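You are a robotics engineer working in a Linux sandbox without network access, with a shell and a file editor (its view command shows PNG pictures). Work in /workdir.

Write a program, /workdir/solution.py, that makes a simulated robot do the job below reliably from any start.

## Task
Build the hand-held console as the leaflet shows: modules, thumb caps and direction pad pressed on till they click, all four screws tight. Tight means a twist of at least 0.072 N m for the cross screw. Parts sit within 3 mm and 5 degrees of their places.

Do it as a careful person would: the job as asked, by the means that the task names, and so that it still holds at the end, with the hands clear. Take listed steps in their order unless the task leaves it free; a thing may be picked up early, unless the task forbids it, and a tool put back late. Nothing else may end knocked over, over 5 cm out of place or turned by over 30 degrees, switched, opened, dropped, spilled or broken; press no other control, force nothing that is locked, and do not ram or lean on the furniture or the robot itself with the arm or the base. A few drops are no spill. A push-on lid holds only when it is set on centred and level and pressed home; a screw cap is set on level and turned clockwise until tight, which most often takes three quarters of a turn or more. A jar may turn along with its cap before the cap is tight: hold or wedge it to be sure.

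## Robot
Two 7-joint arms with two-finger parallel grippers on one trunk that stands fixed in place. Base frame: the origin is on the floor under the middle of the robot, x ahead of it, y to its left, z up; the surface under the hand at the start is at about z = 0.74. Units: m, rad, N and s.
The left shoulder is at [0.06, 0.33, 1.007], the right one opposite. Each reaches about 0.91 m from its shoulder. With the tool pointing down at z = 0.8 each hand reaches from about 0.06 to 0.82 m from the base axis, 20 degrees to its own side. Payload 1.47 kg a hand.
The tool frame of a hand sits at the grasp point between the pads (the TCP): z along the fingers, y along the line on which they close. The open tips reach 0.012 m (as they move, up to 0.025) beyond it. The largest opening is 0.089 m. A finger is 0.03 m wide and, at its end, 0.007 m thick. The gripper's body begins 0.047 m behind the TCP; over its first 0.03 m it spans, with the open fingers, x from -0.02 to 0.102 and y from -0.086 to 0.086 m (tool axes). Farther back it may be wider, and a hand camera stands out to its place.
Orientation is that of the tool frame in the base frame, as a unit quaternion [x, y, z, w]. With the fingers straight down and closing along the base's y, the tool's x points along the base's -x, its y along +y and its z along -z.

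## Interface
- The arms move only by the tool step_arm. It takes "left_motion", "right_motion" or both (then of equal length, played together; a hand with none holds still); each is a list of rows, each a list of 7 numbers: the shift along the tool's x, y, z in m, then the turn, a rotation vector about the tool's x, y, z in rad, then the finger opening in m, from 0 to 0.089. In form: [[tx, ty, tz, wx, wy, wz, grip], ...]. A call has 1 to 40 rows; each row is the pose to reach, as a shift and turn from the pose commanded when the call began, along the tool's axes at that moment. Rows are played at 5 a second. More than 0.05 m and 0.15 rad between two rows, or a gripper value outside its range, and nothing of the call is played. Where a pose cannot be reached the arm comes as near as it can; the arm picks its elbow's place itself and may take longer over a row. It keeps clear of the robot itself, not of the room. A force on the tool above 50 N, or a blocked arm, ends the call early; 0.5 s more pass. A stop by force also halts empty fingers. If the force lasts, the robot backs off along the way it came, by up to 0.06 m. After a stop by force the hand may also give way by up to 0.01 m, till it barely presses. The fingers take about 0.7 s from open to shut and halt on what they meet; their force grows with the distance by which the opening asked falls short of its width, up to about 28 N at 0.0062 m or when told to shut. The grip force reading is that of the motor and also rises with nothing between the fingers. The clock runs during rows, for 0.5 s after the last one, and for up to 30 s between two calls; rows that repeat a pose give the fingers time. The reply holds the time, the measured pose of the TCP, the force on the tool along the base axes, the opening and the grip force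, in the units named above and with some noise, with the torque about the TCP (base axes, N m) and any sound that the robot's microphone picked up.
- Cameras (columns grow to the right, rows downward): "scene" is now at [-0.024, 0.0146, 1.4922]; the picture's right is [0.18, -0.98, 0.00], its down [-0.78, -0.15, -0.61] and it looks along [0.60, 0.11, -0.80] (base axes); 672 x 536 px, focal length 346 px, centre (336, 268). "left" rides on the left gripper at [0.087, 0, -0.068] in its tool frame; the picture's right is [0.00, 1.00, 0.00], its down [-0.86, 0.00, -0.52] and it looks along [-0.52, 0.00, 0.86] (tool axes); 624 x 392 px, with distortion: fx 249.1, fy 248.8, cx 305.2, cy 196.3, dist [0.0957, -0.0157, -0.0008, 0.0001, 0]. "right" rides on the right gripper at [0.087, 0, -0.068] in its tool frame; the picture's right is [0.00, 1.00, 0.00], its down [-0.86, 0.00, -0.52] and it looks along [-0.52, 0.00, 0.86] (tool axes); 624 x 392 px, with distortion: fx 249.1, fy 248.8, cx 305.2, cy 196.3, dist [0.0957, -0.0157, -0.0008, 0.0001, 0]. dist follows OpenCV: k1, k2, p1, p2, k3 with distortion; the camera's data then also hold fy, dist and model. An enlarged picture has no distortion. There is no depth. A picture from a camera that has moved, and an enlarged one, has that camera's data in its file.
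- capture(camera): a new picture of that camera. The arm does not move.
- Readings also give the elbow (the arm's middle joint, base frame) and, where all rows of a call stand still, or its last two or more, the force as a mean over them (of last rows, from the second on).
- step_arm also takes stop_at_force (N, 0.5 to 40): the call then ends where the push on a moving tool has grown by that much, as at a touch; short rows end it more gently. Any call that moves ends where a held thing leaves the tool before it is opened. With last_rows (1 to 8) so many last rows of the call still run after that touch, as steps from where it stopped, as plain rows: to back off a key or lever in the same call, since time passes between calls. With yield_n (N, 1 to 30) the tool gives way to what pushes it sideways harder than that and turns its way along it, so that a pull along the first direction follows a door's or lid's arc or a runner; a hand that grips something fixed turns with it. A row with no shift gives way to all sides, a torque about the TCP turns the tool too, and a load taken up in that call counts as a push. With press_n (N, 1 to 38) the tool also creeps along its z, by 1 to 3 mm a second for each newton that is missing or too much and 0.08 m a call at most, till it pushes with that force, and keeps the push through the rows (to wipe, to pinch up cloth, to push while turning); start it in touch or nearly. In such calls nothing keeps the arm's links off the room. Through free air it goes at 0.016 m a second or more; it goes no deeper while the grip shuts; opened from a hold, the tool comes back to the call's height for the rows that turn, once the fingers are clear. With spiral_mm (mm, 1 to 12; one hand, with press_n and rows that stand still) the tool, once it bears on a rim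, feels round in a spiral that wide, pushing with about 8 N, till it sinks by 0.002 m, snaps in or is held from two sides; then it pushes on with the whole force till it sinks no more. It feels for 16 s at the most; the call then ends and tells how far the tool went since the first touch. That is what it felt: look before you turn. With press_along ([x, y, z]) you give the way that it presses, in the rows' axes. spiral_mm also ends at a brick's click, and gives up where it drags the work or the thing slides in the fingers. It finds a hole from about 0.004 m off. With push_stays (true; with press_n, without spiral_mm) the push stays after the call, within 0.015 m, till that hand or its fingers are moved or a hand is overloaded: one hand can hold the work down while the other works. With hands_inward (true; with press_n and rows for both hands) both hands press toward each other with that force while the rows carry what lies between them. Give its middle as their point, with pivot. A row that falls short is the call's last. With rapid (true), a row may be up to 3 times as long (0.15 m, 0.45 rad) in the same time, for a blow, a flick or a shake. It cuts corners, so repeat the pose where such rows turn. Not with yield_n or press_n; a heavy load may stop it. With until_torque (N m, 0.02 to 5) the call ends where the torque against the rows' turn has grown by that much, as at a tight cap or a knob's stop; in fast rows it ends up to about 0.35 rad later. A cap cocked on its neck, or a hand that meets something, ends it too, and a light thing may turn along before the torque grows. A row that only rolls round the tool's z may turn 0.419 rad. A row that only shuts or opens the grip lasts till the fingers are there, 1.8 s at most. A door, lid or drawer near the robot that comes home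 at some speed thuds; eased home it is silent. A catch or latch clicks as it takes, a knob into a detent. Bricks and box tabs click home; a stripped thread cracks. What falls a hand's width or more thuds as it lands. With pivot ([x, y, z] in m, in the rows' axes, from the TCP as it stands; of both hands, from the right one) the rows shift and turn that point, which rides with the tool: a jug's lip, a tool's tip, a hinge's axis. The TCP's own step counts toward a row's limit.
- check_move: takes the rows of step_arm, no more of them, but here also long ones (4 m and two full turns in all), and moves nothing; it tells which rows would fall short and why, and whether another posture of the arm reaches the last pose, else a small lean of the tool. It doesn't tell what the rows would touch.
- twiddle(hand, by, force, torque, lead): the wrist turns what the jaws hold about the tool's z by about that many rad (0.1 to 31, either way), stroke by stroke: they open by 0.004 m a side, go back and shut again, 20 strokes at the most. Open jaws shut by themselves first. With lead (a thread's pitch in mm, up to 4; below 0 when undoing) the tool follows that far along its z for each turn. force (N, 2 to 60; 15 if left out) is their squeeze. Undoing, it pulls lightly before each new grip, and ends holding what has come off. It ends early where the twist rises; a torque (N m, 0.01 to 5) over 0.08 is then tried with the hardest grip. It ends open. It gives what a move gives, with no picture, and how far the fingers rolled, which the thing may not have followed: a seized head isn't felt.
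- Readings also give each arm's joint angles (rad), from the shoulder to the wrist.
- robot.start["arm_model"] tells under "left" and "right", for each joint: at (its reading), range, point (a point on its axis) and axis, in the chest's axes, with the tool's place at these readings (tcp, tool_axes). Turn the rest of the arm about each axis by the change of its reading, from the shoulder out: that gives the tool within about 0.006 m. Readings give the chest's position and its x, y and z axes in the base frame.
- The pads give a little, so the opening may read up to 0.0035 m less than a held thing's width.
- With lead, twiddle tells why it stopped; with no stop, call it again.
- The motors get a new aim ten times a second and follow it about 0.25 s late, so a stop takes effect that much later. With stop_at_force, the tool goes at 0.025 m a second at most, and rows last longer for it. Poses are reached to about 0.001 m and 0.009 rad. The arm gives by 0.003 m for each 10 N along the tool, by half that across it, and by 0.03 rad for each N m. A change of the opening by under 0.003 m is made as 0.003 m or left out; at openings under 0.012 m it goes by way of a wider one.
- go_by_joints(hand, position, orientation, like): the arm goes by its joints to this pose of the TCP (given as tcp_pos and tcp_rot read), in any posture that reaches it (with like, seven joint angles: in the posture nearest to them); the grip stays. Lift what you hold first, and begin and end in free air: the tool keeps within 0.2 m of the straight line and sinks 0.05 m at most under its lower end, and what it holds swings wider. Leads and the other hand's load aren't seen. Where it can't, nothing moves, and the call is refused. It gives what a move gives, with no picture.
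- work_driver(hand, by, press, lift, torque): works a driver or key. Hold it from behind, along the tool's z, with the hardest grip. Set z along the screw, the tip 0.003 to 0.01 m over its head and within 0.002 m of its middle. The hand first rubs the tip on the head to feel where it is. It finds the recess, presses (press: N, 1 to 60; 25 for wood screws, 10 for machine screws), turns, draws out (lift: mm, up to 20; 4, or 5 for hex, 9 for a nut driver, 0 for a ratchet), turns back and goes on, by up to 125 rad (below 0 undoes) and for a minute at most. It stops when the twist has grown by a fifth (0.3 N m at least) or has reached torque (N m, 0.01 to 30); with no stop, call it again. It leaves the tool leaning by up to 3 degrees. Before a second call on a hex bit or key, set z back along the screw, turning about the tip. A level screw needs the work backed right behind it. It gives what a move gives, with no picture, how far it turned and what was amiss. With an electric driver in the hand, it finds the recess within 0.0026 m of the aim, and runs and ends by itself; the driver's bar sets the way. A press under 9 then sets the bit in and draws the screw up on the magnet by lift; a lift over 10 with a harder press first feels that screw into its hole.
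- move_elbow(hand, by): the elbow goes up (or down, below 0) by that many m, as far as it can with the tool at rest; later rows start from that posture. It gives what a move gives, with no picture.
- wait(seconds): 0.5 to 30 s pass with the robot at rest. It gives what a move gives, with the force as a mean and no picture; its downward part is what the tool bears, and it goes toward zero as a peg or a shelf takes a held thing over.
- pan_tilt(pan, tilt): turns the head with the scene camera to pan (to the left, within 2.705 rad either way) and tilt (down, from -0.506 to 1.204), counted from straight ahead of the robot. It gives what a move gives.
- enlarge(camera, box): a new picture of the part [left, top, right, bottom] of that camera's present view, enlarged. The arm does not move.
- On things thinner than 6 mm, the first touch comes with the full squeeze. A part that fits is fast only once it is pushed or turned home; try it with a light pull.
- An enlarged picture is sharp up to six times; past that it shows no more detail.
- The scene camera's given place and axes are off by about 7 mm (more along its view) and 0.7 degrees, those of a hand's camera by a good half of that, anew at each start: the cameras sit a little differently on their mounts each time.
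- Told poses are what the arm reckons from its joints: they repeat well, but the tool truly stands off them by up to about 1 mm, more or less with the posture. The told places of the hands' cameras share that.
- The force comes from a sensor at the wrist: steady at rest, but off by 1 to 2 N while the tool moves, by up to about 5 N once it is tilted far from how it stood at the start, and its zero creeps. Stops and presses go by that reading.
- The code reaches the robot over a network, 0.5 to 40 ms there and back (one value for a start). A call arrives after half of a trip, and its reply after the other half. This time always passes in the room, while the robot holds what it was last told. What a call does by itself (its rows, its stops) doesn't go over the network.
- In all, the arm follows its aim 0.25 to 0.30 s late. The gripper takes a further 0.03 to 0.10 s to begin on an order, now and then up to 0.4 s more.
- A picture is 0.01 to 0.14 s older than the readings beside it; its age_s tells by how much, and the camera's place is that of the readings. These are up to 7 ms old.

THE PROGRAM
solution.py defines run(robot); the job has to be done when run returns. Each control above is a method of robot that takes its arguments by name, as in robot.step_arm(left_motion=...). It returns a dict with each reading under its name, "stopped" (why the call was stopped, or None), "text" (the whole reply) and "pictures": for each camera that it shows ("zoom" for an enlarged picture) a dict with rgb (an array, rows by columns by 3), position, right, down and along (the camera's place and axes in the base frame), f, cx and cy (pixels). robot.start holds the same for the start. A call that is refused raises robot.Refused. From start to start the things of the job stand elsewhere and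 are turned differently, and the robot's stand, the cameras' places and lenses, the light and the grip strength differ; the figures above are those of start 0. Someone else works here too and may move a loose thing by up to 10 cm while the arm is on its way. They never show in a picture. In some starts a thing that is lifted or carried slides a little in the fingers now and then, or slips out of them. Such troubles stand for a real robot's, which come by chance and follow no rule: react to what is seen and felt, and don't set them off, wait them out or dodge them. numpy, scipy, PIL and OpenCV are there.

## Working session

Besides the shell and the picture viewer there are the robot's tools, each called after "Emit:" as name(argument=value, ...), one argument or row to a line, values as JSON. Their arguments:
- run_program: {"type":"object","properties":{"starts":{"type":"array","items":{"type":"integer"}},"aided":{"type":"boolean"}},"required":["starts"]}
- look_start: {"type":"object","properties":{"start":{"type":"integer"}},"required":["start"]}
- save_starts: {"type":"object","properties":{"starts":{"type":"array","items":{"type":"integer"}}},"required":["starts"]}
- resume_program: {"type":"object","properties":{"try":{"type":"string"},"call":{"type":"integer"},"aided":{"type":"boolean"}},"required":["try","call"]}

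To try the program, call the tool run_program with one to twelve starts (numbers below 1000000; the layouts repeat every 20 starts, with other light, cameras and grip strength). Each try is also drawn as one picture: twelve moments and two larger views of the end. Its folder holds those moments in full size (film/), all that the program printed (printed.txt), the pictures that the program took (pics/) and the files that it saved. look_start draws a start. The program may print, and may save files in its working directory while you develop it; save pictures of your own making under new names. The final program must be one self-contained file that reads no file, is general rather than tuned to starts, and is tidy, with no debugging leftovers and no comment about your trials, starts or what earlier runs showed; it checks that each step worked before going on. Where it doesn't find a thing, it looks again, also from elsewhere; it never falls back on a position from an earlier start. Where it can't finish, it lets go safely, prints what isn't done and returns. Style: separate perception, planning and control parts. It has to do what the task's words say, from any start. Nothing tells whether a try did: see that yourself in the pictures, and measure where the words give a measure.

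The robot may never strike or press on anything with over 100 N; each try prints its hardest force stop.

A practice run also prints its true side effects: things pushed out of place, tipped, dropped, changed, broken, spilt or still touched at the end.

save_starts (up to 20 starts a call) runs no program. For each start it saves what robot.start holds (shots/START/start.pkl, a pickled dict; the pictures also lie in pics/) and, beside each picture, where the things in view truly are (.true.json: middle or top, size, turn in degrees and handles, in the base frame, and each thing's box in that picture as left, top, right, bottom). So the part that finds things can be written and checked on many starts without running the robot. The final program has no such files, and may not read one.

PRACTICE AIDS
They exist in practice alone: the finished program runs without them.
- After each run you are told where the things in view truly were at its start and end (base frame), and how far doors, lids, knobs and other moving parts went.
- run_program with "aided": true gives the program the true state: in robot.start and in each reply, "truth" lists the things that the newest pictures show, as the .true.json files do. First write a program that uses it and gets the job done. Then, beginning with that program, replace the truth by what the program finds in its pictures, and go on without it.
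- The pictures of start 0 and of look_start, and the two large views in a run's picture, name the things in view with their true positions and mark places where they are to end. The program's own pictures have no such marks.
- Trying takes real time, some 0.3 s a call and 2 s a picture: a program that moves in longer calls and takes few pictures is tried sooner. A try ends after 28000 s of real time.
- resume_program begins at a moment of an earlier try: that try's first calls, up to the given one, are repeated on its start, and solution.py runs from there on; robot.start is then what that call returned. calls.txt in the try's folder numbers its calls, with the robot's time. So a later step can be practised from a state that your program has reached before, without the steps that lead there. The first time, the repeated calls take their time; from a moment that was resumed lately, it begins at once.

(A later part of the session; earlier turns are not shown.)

Emit:
run_program(
  starts=[136,137,138,139,140,141,142,143,144,145,146,147],
)

```text
start 136: the program ran to its end; ended at 1813 s after 1294 calls; force stops 0; side effects: none; picture: runs/078_start136/film.png
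truly, at the start (base frame, m): beige back shell middle [0.628, -0.042, 0.76], turned -93.0 degrees; silver flat battery middle [0.432, -0.038, 0.745], turned 98.0 degrees; green main board middle [0.753, -0.006, 0.77], turned -87.0 degrees; black screen middle [0.744, 0.199, 0.757], turned -100.0 degrees; teal front shell middle [0.568, 0.262, 0.754], turned -134.0 degrees; round speaker middle [0.567, -0.204, 0.744], turned 133.0 degrees; round speaker middle [0.637, -0.358, 0.744], turned 18.0 degrees; blue processor module middle [0.545, -0.372, 0.747], turned 79.0 degrees; red amplifier module middle [0.379, -0.359, 0.747], turned 84.0 degrees; black thumb cap middle [0.47, -0.345, 0.748], turned -98.0 degrees; black thumb cap middle [0.422, -0.102, 0.748], turned 131.0 degrees; orange direction pad middle [0.514, -0.086, 0.747], turned -51.0 degrees; cross screw middle [0.631, -0.203, 0.744], turned -170.0 degrees; cross screw middle [0.542, -0.01, 0.744], turned -120.0 degrees; cross screw middle [0.562, -0.282, 0.744], turned 21.0 degrees; cross screw middle [0.766, -0.432, 0.744], turned -170.0 degrees
truly, at the end (base frame, m): beige back shell middle [0.436, 0.107, 0.76], turned -44.0 degrees; silver flat battery middle [0.442, 0.112, 0.748], turned -44.0 degrees; green main board middle [0.439, 0.109, 0.769], turned -43.0 degrees; black screen middle [0.439, 0.109, 0.774], turned -43.0 degrees; teal front shell middle [0.436, 0.107, 0.769], turned -44.0 degrees; round speaker middle [0.456, 0.044, 0.747], turned 179.0 degrees; round speaker middle [0.373, 0.124, 0.747], turned 66.0 degrees; blue processor module middle [0.422, 0.126, 0.763], turned -44.0 degrees; black thumb cap middle [0.514, 0.064, 0.785], turned -52.0 degrees; black thumb cap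 middle [0.39, 0.182, 0.785], turned 163.0 degrees; orange direction pad middle [0.366, 0.157, 0.782], turned -43.0 degrees; cross screw middle [0.485, -0.003, 0.781], turned 62.0 degrees; cross screw middle [0.388, 0.216, 0.781], turned -14.0 degrees; cross screw middle [0.325, 0.15, 0.781], turned 53.0 degrees; cross screw middle [0.548, 0.063, 0.781], turned 156.0 degrees
DONE

start 137: the program ran to its end; ended at 2112 s after 1530 calls; force stops 0; side effects: none; picture: runs/078_start137/film.png
truly, at the start (base frame, m): beige back shell middle [0.576, 0.028, 0.76], turned -88.0 degrees; silver flat battery middle [0.683, 0.043, 0.745], turned 179.0 degrees; green main board middle [0.753, -0.008, 0.77], turned 83.0 degrees; black screen middle [0.718, 0.22, 0.757], turned -88.0 degrees; teal front shell middle [0.59, 0.326, 0.754], turned -96.0 degrees; round speaker middle [0.637, -0.134, 0.744], turned 33.0 degrees; round speaker middle [0.441, -0.159, 0.744], turned -63.0 degrees; blue processor module middle [0.636, -0.331, 0.747], turned -13.0 degrees; red amplifier module middle [0.412, -0.292, 0.747], turned 70.0 degrees; black thumb cap middle [0.657, -0.199, 0.748], turned -20.0 degrees; black thumb cap middle [0.703, -0.306, 0.748], turned -118.0 degrees; orange direction pad middle [0.575, -0.278, 0.747], turned -170.0 degrees; cross screw middle [0.511, -0.189, 0.744], turned -27.0 degrees; cross screw middle [0.572, -0.236, 0.744], turned 119.0 degrees; cross screw middle [0.482, -0.28, 0.744], turned -167.0 degrees; cross screw middle [0.447, -0.109, 0.744], turned 155.0 degrees
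truly, at the end (base frame, m): beige back shell middle [0.346, 0.073, 0.76], turned -91.0 degrees; silver flat battery middle [0.354, 0.073, 0.748], turned -91.0 degrees; green main board middle [0.35, 0.073, 0.769], turned -92.0 degrees; black screen middle [0.35, 0.073, 0.774], turned -92.0 degrees; teal front shell middle [0.346, 0.073, 0.769], turned -91.0 degrees; round speaker middle [0.316, 0.132, 0.747], turned -58.0 degrees; round speaker middle [0.314, 0.015, 0.747], turned -153.0 degrees; blue processor module middle [0.351, 0.096, 0.763], turned -92.0 degrees; black thumb cap middle [0.371, 0.158, 0.785], turned 9.0 degrees; black thumb cap middle [0.367, -0.014, 0.785], turned -75.0 degrees; orange direction pad middle [0.336, 0.159, 0.782], turned -92.0 degrees; cross screw middle [0.389, -0.038, 0.781], turned 98.0 degrees; cross screw middle [0.394, 0.183, 0.781], turned 107.0 degrees; cross screw middle [0.298, -0.037, 0.781], turned 104.0 degrees; cross screw middle [0.303, 0.185, 0.781], turned 150.0 degrees
setback: the screwdriver is not where the other hand holds it out
setback: the screwdriver is not where the other hand holds it out
setback: the screwdriver is not where the other hand holds it out
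setback: the screw is not driven home
setback: the screw is not driven home
DONE

start 138: the program ran to its end; ended at 1743 s after 1244 calls; force stops 0; side effects: none; picture: runs/078_start138/film.png
truly, at the start (base frame, m): beige back shell middle [0.678, 0.112, 0.76], turned -91.0 degrees; silver flat battery middle [0.549, 0.217, 0.745], turned 97.0 degrees; green main board middle [0.809, 0.086, 0.771], turned 84.0 degrees; black screen middle [0.744, 0.317, 0.757], turned -95.0 degrees; teal front shell middle [0.511, 0.415, 0.754], turned 74.0 degrees; round speaker middle [0.602, -0.07, 0.744], turned 71.0 degrees; round speaker middle [0.513, 0.073, 0.744], turned -116.0 degrees; blue processor module middle [0.642, -0.225, 0.747], turned -67.0 degrees; red amplifier module middle [0.511, -0.372, 0.747], turned 172.0 degrees; black thumb cap middle [0.747, -0.183, 0.748], turned -94.0 degrees; black thumb cap middle [0.669, -0.324, 0.748], turned 164.0 degrees; orange direction pad middle [0.543, 0.008, 0.747], turned -177.0 degrees; cross screw middle [0.589, 0.156, 0.744], turned 152.0 degrees; cross screw middle [0.684, -0.164, 0.744], turned -89.0 degrees; cross screw middle [0.62, -0.137, 0.744], turned -156.0 degrees; cross screw middle [0.64, -0.063, 0.744], turned 162.0 degrees
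truly, at the end (base frame, m): beige back shell middle [0.407, -0.086, 0.76], turned -90.0 degrees; silver flat battery middle [0.415, -0.086, 0.748], turned -90.0 degrees; green main board middle [0.41, -0.086, 0.769], turned -90.0 degrees; black screen middle [0.41, -0.085, 0.774], turned 90.0 degrees; teal front shell middle [0.406, -0.085, 0.769], turned -90.0 degrees; round speaker middle [0.376, -0.144, 0.747], turned 102.0 degrees; round speaker middle [0.376, -0.027, 0.747], turned -85.0 degrees; blue processor module middle [0.41, -0.061, 0.763], turned -90.0 degrees; black thumb cap middle [0.429, -0.172, 0.785], turned -65.0 degrees; black thumb cap middle [0.43, 0.0, 0.785], turned -166.0 degrees; orange direction pad middle [0.395, 0.001, 0.782], turned 179.0 degrees; cross screw middle [0.361, -0.196, 0.781], turned 82.0 degrees; cross screw middle [0.361, 0.025, 0.781], turned -160.0 degrees; cross screw middle [0.452, -0.196, 0.781], turned 78.0 degrees; cross screw middle [0.452, 0.025, 0.781], turned 93.0 degrees
DONE

start 139: the program ran to its end; ended at 1807 s after 1347 calls; force stops 0; side effects: none; picture: runs/078_start139/film.png
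truly, at the start (base frame, m): beige back shell middle [0.56, 0.169, 0.76], turned -24.0 degrees; silver flat battery middle [0.673, -0.207, 0.745], turned -129.0 degrees; green main board middle [0.749, 0.176, 0.77], turned -93.0 degrees; black screen middle [0.742, 0.362, 0.757], turned -85.0 degrees; teal front shell middle [0.544, 0.417, 0.754], turned 59.0 degrees; round speaker middle [0.555, -0.053, 0.744], turned -139.0 degrees; round speaker middle [0.645, -0.074, 0.744], turned 114.0 degrees; blue processor module middle [0.493, 0.026, 0.747], turned 51.0 degrees; red amplifier module middle [0.604, -0.148, 0.747], turned 171.0 degrees; black thumb cap middle [0.555, -0.003, 0.748], turned 67.0 degrees; black thumb cap middle [0.684, -0.14, 0.748], turned -49.0 degrees; orange direction pad middle [0.68, -0.293, 0.747], turned -98.0 degrees; cross screw middle [0.51, -0.104, 0.744], turned 78.0 degrees; cross screw middle [0.443, -0.153, 0.744], turned -163.0 degrees; cross screw middle [0.664, 0.049, 0.744], turned 62.0 degrees; cross screw middle [0.65, -0.014, 0.744], turned 33.0 degrees
truly, at the end (base frame, m): beige back shell middle [0.37, -0.006, 0.76], turned -83.0 degrees; silver flat battery middle [0.379, -0.005, 0.748], turned -83.0 degrees; green main board middle [0.374, -0.005, 0.769], turned -83.0 degrees; black screen middle [0.374, -0.006, 0.774], turned -83.0 degrees; teal front shell middle [0.37, -0.006, 0.769], turned -83.0 degrees; round speaker middle [0.333, 0.048, 0.747], turned -162.0 degrees; round speaker middle [0.347, -0.067, 0.747], turned 91.0 degrees; blue processor module middle [0.371, 0.018, 0.763], turned -83.0 degrees; red amplifier module middle [0.378, -0.038, 0.763], turned -83.0 degrees; black thumb cap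 middle [0.382, 0.082, 0.785], turned 74.0 degrees; black thumb cap middle [0.404, -0.088, 0.785], turned -38.0 degrees; orange direction pad middle [0.348, 0.078, 0.782], turned 7.0 degrees; cross screw middle [0.43, -0.11, 0.781], turned 166.0 degrees; cross screw middle [0.339, -0.121, 0.781], turned 100.0 degrees; cross screw middle [0.402, 0.11, 0.781], turned 163.0 degrees; cross screw middle [0.311, 0.098, 0.781], turned 162.0 degrees
setback: the screw is not driven home
setback: the screw is not driven home
setback: the thumb cap is no longer where it was
DONE

start 140: the program ran to its end; ended at 1771 s after 1277 calls; force stops 0; side effects: none; picture: runs/078_start140/film.png
truly, at the start (base frame, m): beige back shell middle [0.573, 0.107, 0.76], turned -92.0 degrees; silver flat battery middle [0.385, -0.046, 0.745], turned 127.0 degrees; green main board middle [0.687, 0.122, 0.77], turned -90.0 degrees; black screen middle [0.632, 0.345, 0.757], turned -59.0 degrees; teal front shell middle [0.445, 0.411, 0.754], turned -63.0 degrees; round speaker middle [0.665, -0.201, 0.744], turned 134.0 degrees; round speaker middle [0.461, -0.31, 0.744], turned 36.0 degrees; blue processor module middle [0.424, 0.12, 0.747], turned -41.0 degrees; red amplifier module middle [0.542, -0.322, 0.747], turned -96.0 degrees; black thumb cap middle [0.591, -0.218, 0.748], turned -160.0 degrees; black thumb cap middle [0.413, -0.238, 0.748], turned -40.0 degrees; orange direction pad middle [0.518, -0.083, 0.747], turned 12.0 degrees; cross screw middle [0.744, 0.202, 0.744], turned 135.0 degrees; cross screw middle [0.656, -0.18, 0.744], turned 110.0 degrees; cross screw middle [0.765, -0.036, 0.744], turned -73.0 degrees; cross screw middle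 [0.606, -0.064, 0.744], turned 72.0 degrees
truly, at the end (base frame, m): beige back shell middle [0.565, 0.106, 0.76], turned -93.0 degrees; silver flat battery middle [0.574, 0.106, 0.748], turned -93.0 degrees; green main board middle [0.569, 0.106, 0.769], turned -93.0 degrees; black screen middle [0.569, 0.106, 0.774], turned -93.0 degrees; teal front shell middle [0.566, 0.106, 0.769], turned -92.0 degrees; round speaker middle [0.537, 0.166, 0.747], turned -168.0 degrees; round speaker middle [0.532, 0.05, 0.747], turned 33.0 degrees; blue processor module middle [0.57, 0.129, 0.763], turned -93.0 degrees; red amplifier module middle [0.568, 0.073, 0.764], turned -92.0 degrees; black thumb cap middle [0.584, 0.019, 0.785], turned -133.0 degrees; black thumb cap middle [0.592, 0.191, 0.785], turned 2.0 degrees; orange direction pad middle [0.557, 0.192, 0.782], turned 87.0 degrees; cross screw middle [0.616, 0.215, 0.781], turned -148.0 degrees; cross screw middle [0.606, -0.006, 0.781], turned 77.0 degrees; cross screw middle [0.525, 0.219, 0.781], turned -73.0 degrees; cross screw middle [0.515, -0.002, 0.781], turned -3.0 degrees
DONE

start 141: the program ran to its end; ended at 1997 s after 1450 calls; force stops 0; side effects: none; picture: runs/078_start141/film.png
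truly, at the start (base frame, m): beige back shell middle [0.572, 0.199, 0.76], turned -85.0 degrees; silver flat battery middle [0.568, -0.144, 0.745], turned -102.0 degrees; green main board middle [0.699, 0.168, 0.77], turned -96.0 degrees; black screen middle [0.715, 0.398, 0.757], turned -88.0 degrees; teal front shell middle [0.604, 0.471, 0.754], turned 90.0 degrees; round speaker middle [0.502, -0.144, 0.744], turned 49.0 degrees; round speaker middle [0.596, -0.274, 0.744], turned 82.0 degrees; blue processor module middle [0.406, 0.185, 0.747], turned -146.0 degrees; red amplifier module middle [0.395, -0.17, 0.747], turned 154.0 degrees; black thumb cap middle [0.576, -0.038, 0.748], turned 74.0 degrees; black thumb cap middle [0.297, -0.178, 0.748], turned -53.0 degrees; orange direction pad middle [0.659, -0.207, 0.747], turned 99.0 degrees; cross screw middle [0.551, -0.082, 0.744], turned -97.0 degrees; cross screw middle [0.48, -0.227, 0.744], turned -100.0 degrees; cross screw middle [0.529, 0.033, 0.744], turned -155.0 degrees; cross screw middle [0.637, -0.329, 0.744], turned -132.0 degrees
truly, at the end (base frame, m): beige back shell middle [0.324, 0.003, 0.76], turned -86.0 degrees; silver flat battery middle [0.331, 0.003, 0.748], turned -86.0 degrees; green main board middle [0.327, 0.004, 0.769], turned -86.0 degrees; black screen middle [0.327, 0.004, 0.774], turned 94.0 degrees; teal front shell middle [0.323, 0.003, 0.769], turned -86.0 degrees; round speaker middle [0.297, -0.057, 0.747], turned 24.0 degrees; round speaker middle [0.288, 0.058, 0.747], turned 85.0 degrees; blue processor module middle [0.325, 0.028, 0.763], turned -85.0 degrees; black thumb cap middle [0.353, -0.08, 0.785], turned 48.0 degrees; black thumb cap middle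 [0.339, 0.091, 0.785], turned -18.0 degrees; orange direction pad middle [0.305, 0.088, 0.782], turned -176.0 degrees; cross screw middle [0.27, 0.11, 0.781], turned 112.0 degrees; cross screw middle [0.287, -0.111, 0.781], turned 119.0 degrees; panel trestle middle [0.514, -0.737, 0.755], turned -90.0 degrees; black memory chip middle [0.524, 0.68, 0.745], turned 0.0 degrees; processor chip middle [0.524, 0.765, 0.749], turned -90.0 degrees
setback: the battery slipped out of the fingers
setback: the main board slipped out of the fingers
setback: the screen slipped out of the fingers
setback: the screen slipped out of the fingers
setback: the screen slipped out of the fingers
DONE

start 142: the program ran to its end; ended at 1802 s after 1254 calls; force stops 0; side effects: none; picture: runs/078_start142/film.png
truly, at the start (base frame, m): beige back shell middle [0.42, 0.087, 0.76], turned -23.0 degrees; silver flat battery middle [0.636, -0.401, 0.745], turned 118.0 degrees; green main board middle [0.694, 0.071, 0.77], turned -90.0 degrees; black screen middle [0.681, 0.26, 0.757], turned -90.0 degrees; teal front shell middle [0.496, 0.369, 0.754], turned -47.0 degrees; round speaker middle [0.437, -0.086, 0.744], turned -67.0 degrees; round speaker middle [0.515, -0.103, 0.744], turned 67.0 degrees; blue processor module middle [0.527, -0.264, 0.747], turned 144.0 degrees; red amplifier module middle [0.627, 0.047, 0.747], turned 80.0 degrees; black thumb cap middle [0.62, -0.034, 0.748], turned 156.0 degrees; black thumb cap middle [0.525, -0.371, 0.748], turned -161.0 degrees; orange direction pad middle [0.425, -0.182, 0.747], turned 126.0 degrees; cross screw middle [0.482, -0.2, 0.744], turned 9.0 degrees; cross screw middle [0.6, 0.158, 0.744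], turned 68.0 degrees; cross screw middle [0.705, -0.066, 0.744], turned 133.0 degrees; cross screw middle [0.603, -0.321, 0.744], turned -145.0 degrees
truly, at the end (base frame, m): beige back shell middle [0.418, 0.086, 0.76], turned -24.0 degrees; silver flat battery middle [0.422, 0.093, 0.748], turned -23.0 degrees; green main board middle [0.42, 0.089, 0.769], turned -24.0 degrees; black screen middle [0.42, 0.089, 0.774], turned -23.0 degrees; teal front shell middle [0.418, 0.086, 0.769], turned -23.0 degrees; round speaker middle [0.459, 0.034, 0.747], turned -31.0 degrees; round speaker middle [0.353, 0.081, 0.747], turned 103.0 degrees; blue processor module middle [0.398, 0.099, 0.763], turned -23.0 degrees; red amplifier module middle [0.45, 0.076, 0.764], turned -24.0 degrees; black thumb cap middle [0.506, 0.072, 0.785], turned 161.0 degrees; black thumb cap middle [0.349, 0.141, 0.785], turned -94.0 degrees; orange direction pad middle [0.335, 0.109, 0.782], turned 157.0 degrees; cross screw middle [0.299, 0.089, 0.781], turned 21.0 degrees; cross screw middle [0.538, 0.084, 0.781], turned 14.0 degrees; cross screw middle [0.501, 0.0, 0.781], turned 87.0 degrees; processor chip middle [0.524, 0.665, 0.749], turned -90.0 degrees
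DONE

start 143: the program ran to its end; ended at 1892 s after 1385 calls; force stops 0; side effects: none; picture: runs/078_start143/film.png
truly, at the start (base frame, m): beige back shell middle [0.391, 0.192, 0.76], turned 84.0 degrees; silver flat battery middle [0.395, 0.001, 0.745], turned 30.0 degrees; green main board middle [0.58, 0.138, 0.756], turned 63.0 degrees; black screen middle [0.703, 0.338, 0.757], turned -86.0 degrees; teal front shell middle [0.62, 0.541, 0.754], turned -22.0 degrees; round speaker middle [0.469, 0.009, 0.744], turned -176.0 degrees; round speaker middle [0.576, -0.253, 0.744], turned -24.0 degrees; blue processor module middle [0.509, -0.097, 0.747], turned 99.0 degrees; red amplifier module middle [0.617, -0.168, 0.747], turned 76.0 degrees; black thumb cap middle [0.704, 0.053, 0.748], turned 92.0 degrees; black thumb cap middle [0.609, 0.002, 0.748], turned 169.0 degrees; orange direction pad middle [0.633, -0.247, 0.747], turned -165.0 degrees; cross screw middle [0.573, 0.0, 0.744], turned -159.0 degrees; cross screw middle [0.391, -0.133, 0.744], turned -172.0 degrees; cross screw middle [0.73, 0.256, 0.744], turned -138.0 degrees; cross screw middle [0.439, -0.089, 0.744], turned -147.0 degrees
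truly, at the end (base frame, m): beige back shell middle [0.391, 0.2, 0.76], turned 84.0 degrees; silver flat battery middle [0.384, 0.201, 0.748], turned 84.0 degrees; green main board middle [0.387, 0.201, 0.769], turned 84.0 degrees; black screen middle [0.387, 0.201, 0.774], turned -96.0 degrees; teal front shell middle [0.391, 0.201, 0.769], turned 84.0 degrees; round speaker middle [0.416, 0.139, 0.747], turned -153.0 degrees; blue processor module middle [0.385, 0.177, 0.763], turned 84.0 degrees; red amplifier module middle [0.391, 0.234, 0.764], turned 83.0 degrees; black thumb cap middle [0.377, 0.288, 0.785], turned 177.0 degrees; black thumb cap middle [0.359, 0.117, 0.785], turned 163.0 degrees; orange direction pad middle [0.394, 0.114, 0.782], turned -97.0 degrees; cross screw middle [0.424, 0.085, 0.781], turned 104.0 degrees; cross screw middle [0.358, 0.315, 0.781], turned -169.0 degrees; cross screw middle [0.334, 0.096, 0.781], turned 124.0 degrees; panel trestle middle [0.514, -0.737, 0.755], turned -90.0 degrees; black memory chip middle [0.524, 0.68, 0.745], turned 0.0 degrees
DONE

start 144: the program ran to its end; ended at 1750 s after 1221 calls; force stops 0; side effects: none; picture: runs/078_start144/film.png
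truly, at the start (base frame, m): beige back shell middle [0.39, 0.203, 0.76], turned -158.0 degrees; silver flat battery middle [0.362, -0.26, 0.745], turned 138.0 degrees; green main board middle [0.649, 0.249, 0.766], turned 180.0 degrees; black screen middle [0.707, 0.383, 0.757], turned -85.0 degrees; teal front shell middle [0.531, 0.496, 0.754], turned 130.0 degrees; round speaker middle [0.623, 0.123, 0.744], turned 41.0 degrees; round speaker middle [0.602, -0.337, 0.744], turned 87.0 degrees; blue processor module middle [0.533, -0.158, 0.747], turned -145.0 degrees; red amplifier module middle [0.611, -0.221, 0.747], turned 144.0 degrees; black thumb cap middle [0.575, -0.068, 0.748], turned -99.0 degrees; black thumb cap middle [0.504, 0.007, 0.748], turned 141.0 degrees; orange direction pad middle [0.324, -0.034, 0.747], turned -158.0 degrees; cross screw middle [0.431, -0.231, 0.744], turned 53.0 degrees; cross screw middle [0.427, 0.044, 0.744], turned -178.0 degrees; cross screw middle [0.62, 0.07, 0.744], turned 159.0 degrees; cross screw middle [0.548, 0.154, 0.744], turned -133.0 degrees
truly, at the end (base frame, m): beige back shell middle [0.381, -0.1, 0.76], turned -149.0 degrees; green main board middle [0.382, -0.103, 0.769], turned -149.0 degrees; black screen middle [0.382, -0.103, 0.774], turned 31.0 degrees; teal front shell middle [0.38, -0.1, 0.769], turned -149.0 degrees; round speaker middle [0.415, -0.043, 0.747], turned 12.0 degrees; round speaker middle [0.315, -0.103, 0.747], turned -154.0 degrees; blue processor module middle [0.403, -0.091, 0.763], turned -149.0 degrees; red amplifier module middle [0.354, -0.12, 0.763], turned -149.0 degrees; black thumb cap middle [0.318, -0.164, 0.785], turned -128.0 degrees; black thumb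 cap middle [0.466, -0.076, 0.785], turned 127.0 degrees; orange direction pad middle [0.448, -0.046, 0.782], turned 121.0 degrees; cross screw middle [0.309, -0.195, 0.781], turned 85.0 degrees; cross screw middle [0.452, -0.004, 0.781], turned 173.0 degrees; cross screw middle [0.262, -0.117, 0.781], turned -177.0 degrees; cross screw middle [0.499, -0.083, 0.781], turned 154.0 degrees; panel trestle middle [0.514, -0.737, 0.755], turned -90.0 degrees
DONE

start 145: the program ran to its end; ended at 1892 s after 1373 calls; force stops 0; side effects: none; picture: runs/078_start145/film.png
truly, at the start (base frame, m): beige back shell middle [0.629, -0.032, 0.76], turned -85.0 degrees; silver flat battery middle [0.606, -0.23, 0.745], turned 57.0 degrees; green main board middle [0.419, -0.088, 0.765], turned 94.0 degrees; black screen middle [0.751, 0.196, 0.757], turned -82.0 degrees; teal front shell middle [0.516, 0.317, 0.754], turned -94.0 degrees; round speaker middle [0.641, -0.318, 0.744], turned 170.0 degrees; round speaker middle [0.477, -0.231, 0.744], turned 91.0 degrees; blue processor module middle [0.445, -0.424, 0.747], turned -34.0 degrees; red amplifier module middle [0.45, -0.058, 0.747], turned 138.0 degrees; black thumb cap middle [0.47, -0.351, 0.748], turned -136.0 degrees; black thumb cap middle [0.531, -0.223, 0.748], turned -131.0 degrees; orange direction pad middle [0.53, -0.287, 0.747], turned 39.0 degrees; cross screw middle [0.807, -0.102, 0.744], turned 65.0 degrees; cross screw middle [0.394, -0.247, 0.744], turned -55.0 degrees; cross screw middle [0.526, -0.373, 0.744], turned 96.0 degrees; board trestle middle [0.749, -0.035, 0.747], turned -90.0 degrees
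truly, at the end (base frame, m): beige back shell middle [0.54, 0.029, 0.76], turned -54.0 degrees; silver flat battery middle [0.547, 0.034, 0.748], turned -54.0 degrees; green main board middle [0.543, 0.031, 0.769], turned -54.0 degrees; black screen middle [0.543, 0.031, 0.774], turned -54.0 degrees; teal front shell middle [0.54, 0.029, 0.769], turned -54.0 degrees; round speaker middle [0.481, 0.058, 0.747], turned -153.0 degrees; round speaker middle [0.549, -0.036, 0.747], turned -174.0 degrees; red amplifier module middle [0.562, 0.004, 0.763], turned -55.0 degrees; black thumb cap middle [0.608, -0.028, 0.785], turned -102.0 degrees; black thumb cap middle [0.508, 0.112, 0.785], turned -79.0 degrees; orange direction pad middle [0.48, 0.092, 0.782], turned 35.0 degrees; cross screw middle [0.568, -0.087, 0.781], turned 81.0 degrees; cross screw middle [0.438, 0.092, 0.781], turned -69.0 degrees
setback: the thumb cap does not sit in its place
DONE

start 146: the program ran to its end; ended at 2503 s after 1823 calls; force stops 0; side effects: none; picture: runs/078_start146/film.png
truly, at the start (base frame, m): beige back shell middle [0.566, 0.094, 0.76], turned -95.0 degrees; silver flat battery middle [0.733, -0.061, 0.745], turned -13.0 degrees; green main board middle [0.682, 0.063, 0.77], turned -91.0 degrees; black screen middle [0.734, 0.286, 0.757], turned -83.0 degrees; teal front shell middle [0.534, 0.415, 0.754], turned -140.0 degrees; round speaker middle [0.32, -0.306, 0.744], turned -60.0 degrees; round speaker middle [0.653, -0.247, 0.744], turned -90.0 degrees; blue processor module middle [0.56, -0.155, 0.747], turned -28.0 degrees; red amplifier module middle [0.569, -0.297, 0.747], turned 144.0 degrees; black thumb cap middle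 [0.559, -0.219, 0.748], turned 67.0 degrees; black thumb cap middle [0.449, -0.185, 0.748], turned -7.0 degrees; orange direction pad middle [0.481, -0.391, 0.747], turned -5.0 degrees; cross screw middle [0.483, -0.184, 0.744], turned 74.0 degrees; cross screw middle [0.373, -0.106, 0.744], turned 165.0 degrees; cross screw middle [0.465, -0.151, 0.744], turned -107.0 degrees; screw block middle [0.654, -0.135, 0.747], turned -90.0 degrees
truly, at the end (base frame, m): beige back shell middle [0.328, 0.047, 0.76], turned -97.0 degrees; green main board middle [0.332, 0.046, 0.769], turned -97.0 degrees; black screen middle [0.332, 0.046, 0.774], turned 83.0 degrees; teal front shell middle [0.328, 0.046, 0.769], turned -98.0 degrees; round speaker middle [0.29, -0.007, 0.747], turned -96.0 degrees; blue processor module middle [0.335, 0.07, 0.763], turned -97.0 degrees; red amplifier module middle [0.328, 0.013, 0.763], turned -97.0 degrees; black thumb cap middle [0.34, -0.042, 0.785], turned 120.0 degrees; black thumb cap middle [0.362, 0.129, 0.785], turned -13.0 degrees; orange direction pad middle [0.327, 0.133, 0.782], turned 82.0 degrees; cross screw middle [0.359, -0.069, 0.781], turned 137.0 degrees; cross screw middle [0.297, 0.162, 0.781], turned 158.0 degrees; cross screw middle [0.269, -0.057, 0.781], turned 85.0 degrees; processor chip middle [0.524, 0.665, 0.749], turned -90.0 degrees; black memory chip middle [0.524, 0.58, 0.745], turned 0.0 degrees; panel trestle middle [0.514, -0.837, 0.755], turned -90.0 degrees
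setback: the speaker slipped out of the fingers
setback: the fingers did not close on the speaker
setback: the fingers did not close on the speaker
setback: the battery slipped out of the fingers
setback: the console is no longer where it was
setback: the fingers met something beside the screw
setback: the screw is not driven home
setback: the direction pad slipped out of the fingers
setback: the direction pad is no longer where it was
DONE

start 147: the program ran to its end; ended at 2148 s after 1553 calls; force stops 0; side effects: none; picture: runs/078_start147/film.png
truly, at the start (base frame, m): beige back shell middle [0.611, 0.173, 0.76], turned -85.0 degrees; silver flat battery middle [0.572, -0.184, 0.745], turned -147.0 degrees; green main board middle [0.761, 0.142, 0.768], turned 79.0 degrees; black screen middle [0.773, 0.403, 0.757], turned -93.0 degrees; teal front shell middle [0.53, 0.492, 0.754], turned 100.0 degrees; round speaker middle [0.709, -0.164, 0.744], turned -51.0 degrees; round speaker middle [0.51, 0.046, 0.744], turned -64.0 degrees; blue processor module middle [0.497, 0.219, 0.747], turned -44.0 degrees; red amplifier module middle [0.381, -0.145, 0.747], turned -100.0 degrees; black thumb cap middle [0.539, -0.122, 0.748], turned 55.0 degrees; black thumb cap middle [0.587, -0.043, 0.748], turned 79.0 degrees; orange direction pad middle [0.64, -0.212, 0.747], turned 91.0 degrees; cross screw middle [0.357, -0.036, 0.744], turned 155.0 degrees; cross screw middle [0.408, 0.117, 0.744], turned 131.0 degrees; cross screw middle [0.51, 0.12, 0.744], turned -72.0 degrees; cross screw middle [0.529, -0.318, 0.744], turned -135.0 degrees
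truly, at the end (base frame, m): beige back shell middle [0.607, 0.174, 0.76], turned -85.0 degrees; silver flat battery middle [0.615, 0.174, 0.748], turned -85.0 degrees; green main board middle [0.611, 0.175, 0.769], turned -85.0 degrees; black screen middle [0.611, 0.174, 0.774], turned -85.0 degrees; teal front shell middle [0.607, 0.174, 0.769], turned -85.0 degrees; round speaker middle [0.582, 0.113, 0.747], turned -148.0 degrees; round speaker middle [0.572, 0.229, 0.747], turned -29.0 degrees; blue processor module middle [0.609, 0.198, 0.763], turned -84.0 degrees; red amplifier module middle [0.614, 0.142, 0.764], turned -84.0 degrees; black thumb cap middle [0.622, 0.262, 0.785], turned 75.0 degrees; black thumb cap middle [0.638, 0.091, 0.785], turned 83.0 degrees; orange direction pad middle [0.587, 0.259, 0.782], turned -175.0 degrees; cross screw middle [0.552, 0.28, 0.781], turned -154.0 degrees; cross screw middle [0.572, 0.06, 0.781], turned 20.0 degrees; cross screw middle [0.663, 0.068, 0.781], turned 44.0 degrees; panel trestle middle [0.564, -0.737, 0.755], turned -90.0 degrees
setback: the speaker is no longer where it was
setback: the speaker is no longer where it was
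setback: the screw is not driven home
DONE
```

```bash
cd /workdir; ls; wc -l src/*.py; cat mk; grep -n "print(" src/*.py
```

```text
__pycache__
dev
ev
lg
ln
mk
pics
runs
shots
sm
solution.py
src
src_058
src_059
src_060
src_062
src_070
src_073
src_076
src_078
start0
   100 src/a_geometry.py
   313 src/b_models.py
   325 src/c_vision.py
   425 src/d_survey.py
   611 src/e_planning.py
   359 src/f_control.py
   855 src/g_job.py
  2988 total
#!/bin/bash
cd /workdir
if [ -n "$1" ]; then cat src/*.py dev/harness.py dev/$1.py > solution.py; else cat src/*.py > solution.py; fi
python3 -m py_compile solution.py && (python3 -m pyflakes solution.py 2>/dev/null | grep -v redefinition | head)
src/e_planning.py:163:    def footprint(self):
src/e_planning.py:537:            cost += 200 * max(0.0, clutter.share(apply(pose, grip.footprint())) - 0.004)
src/f_control.py:287:        print("tug", pull)
src/f_control.py:340:                print("twists", np.array(twists) * 1e3)
src/g_job.py:325:        print("seated", body.name, miss * 1e3, round(result.quality, 2))
src/g_job.py:520:        print("gauge", error * 1e3)
src/g_job.py:544:            print("short by", round(1e3 * short(), 2))
src/g_job.py:562:        print("crown", miss * 1e3)
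src/g_job.py:692:        print("head at", round(height(hand.pose) * 1e3, 1))
src/g_job.py:701:        print("driven", tight, round(height(driven) * 1e3, 1), tip_of(hand.load) * 1e3)
src/g_job.py:706:            print("driven anew", round(height(driven) * 1e3, 1), tip_of(hand.load) * 1e3)
src/g_job.py:820:                print(f"setback: {trouble}")
src/g_job.py:833:                print(f"setback: {undone}")
src/g_job.py:855:    print("Not done: " + "; ".join(name for name, _, _ in left_over) if left_over else "The console is built.")
```

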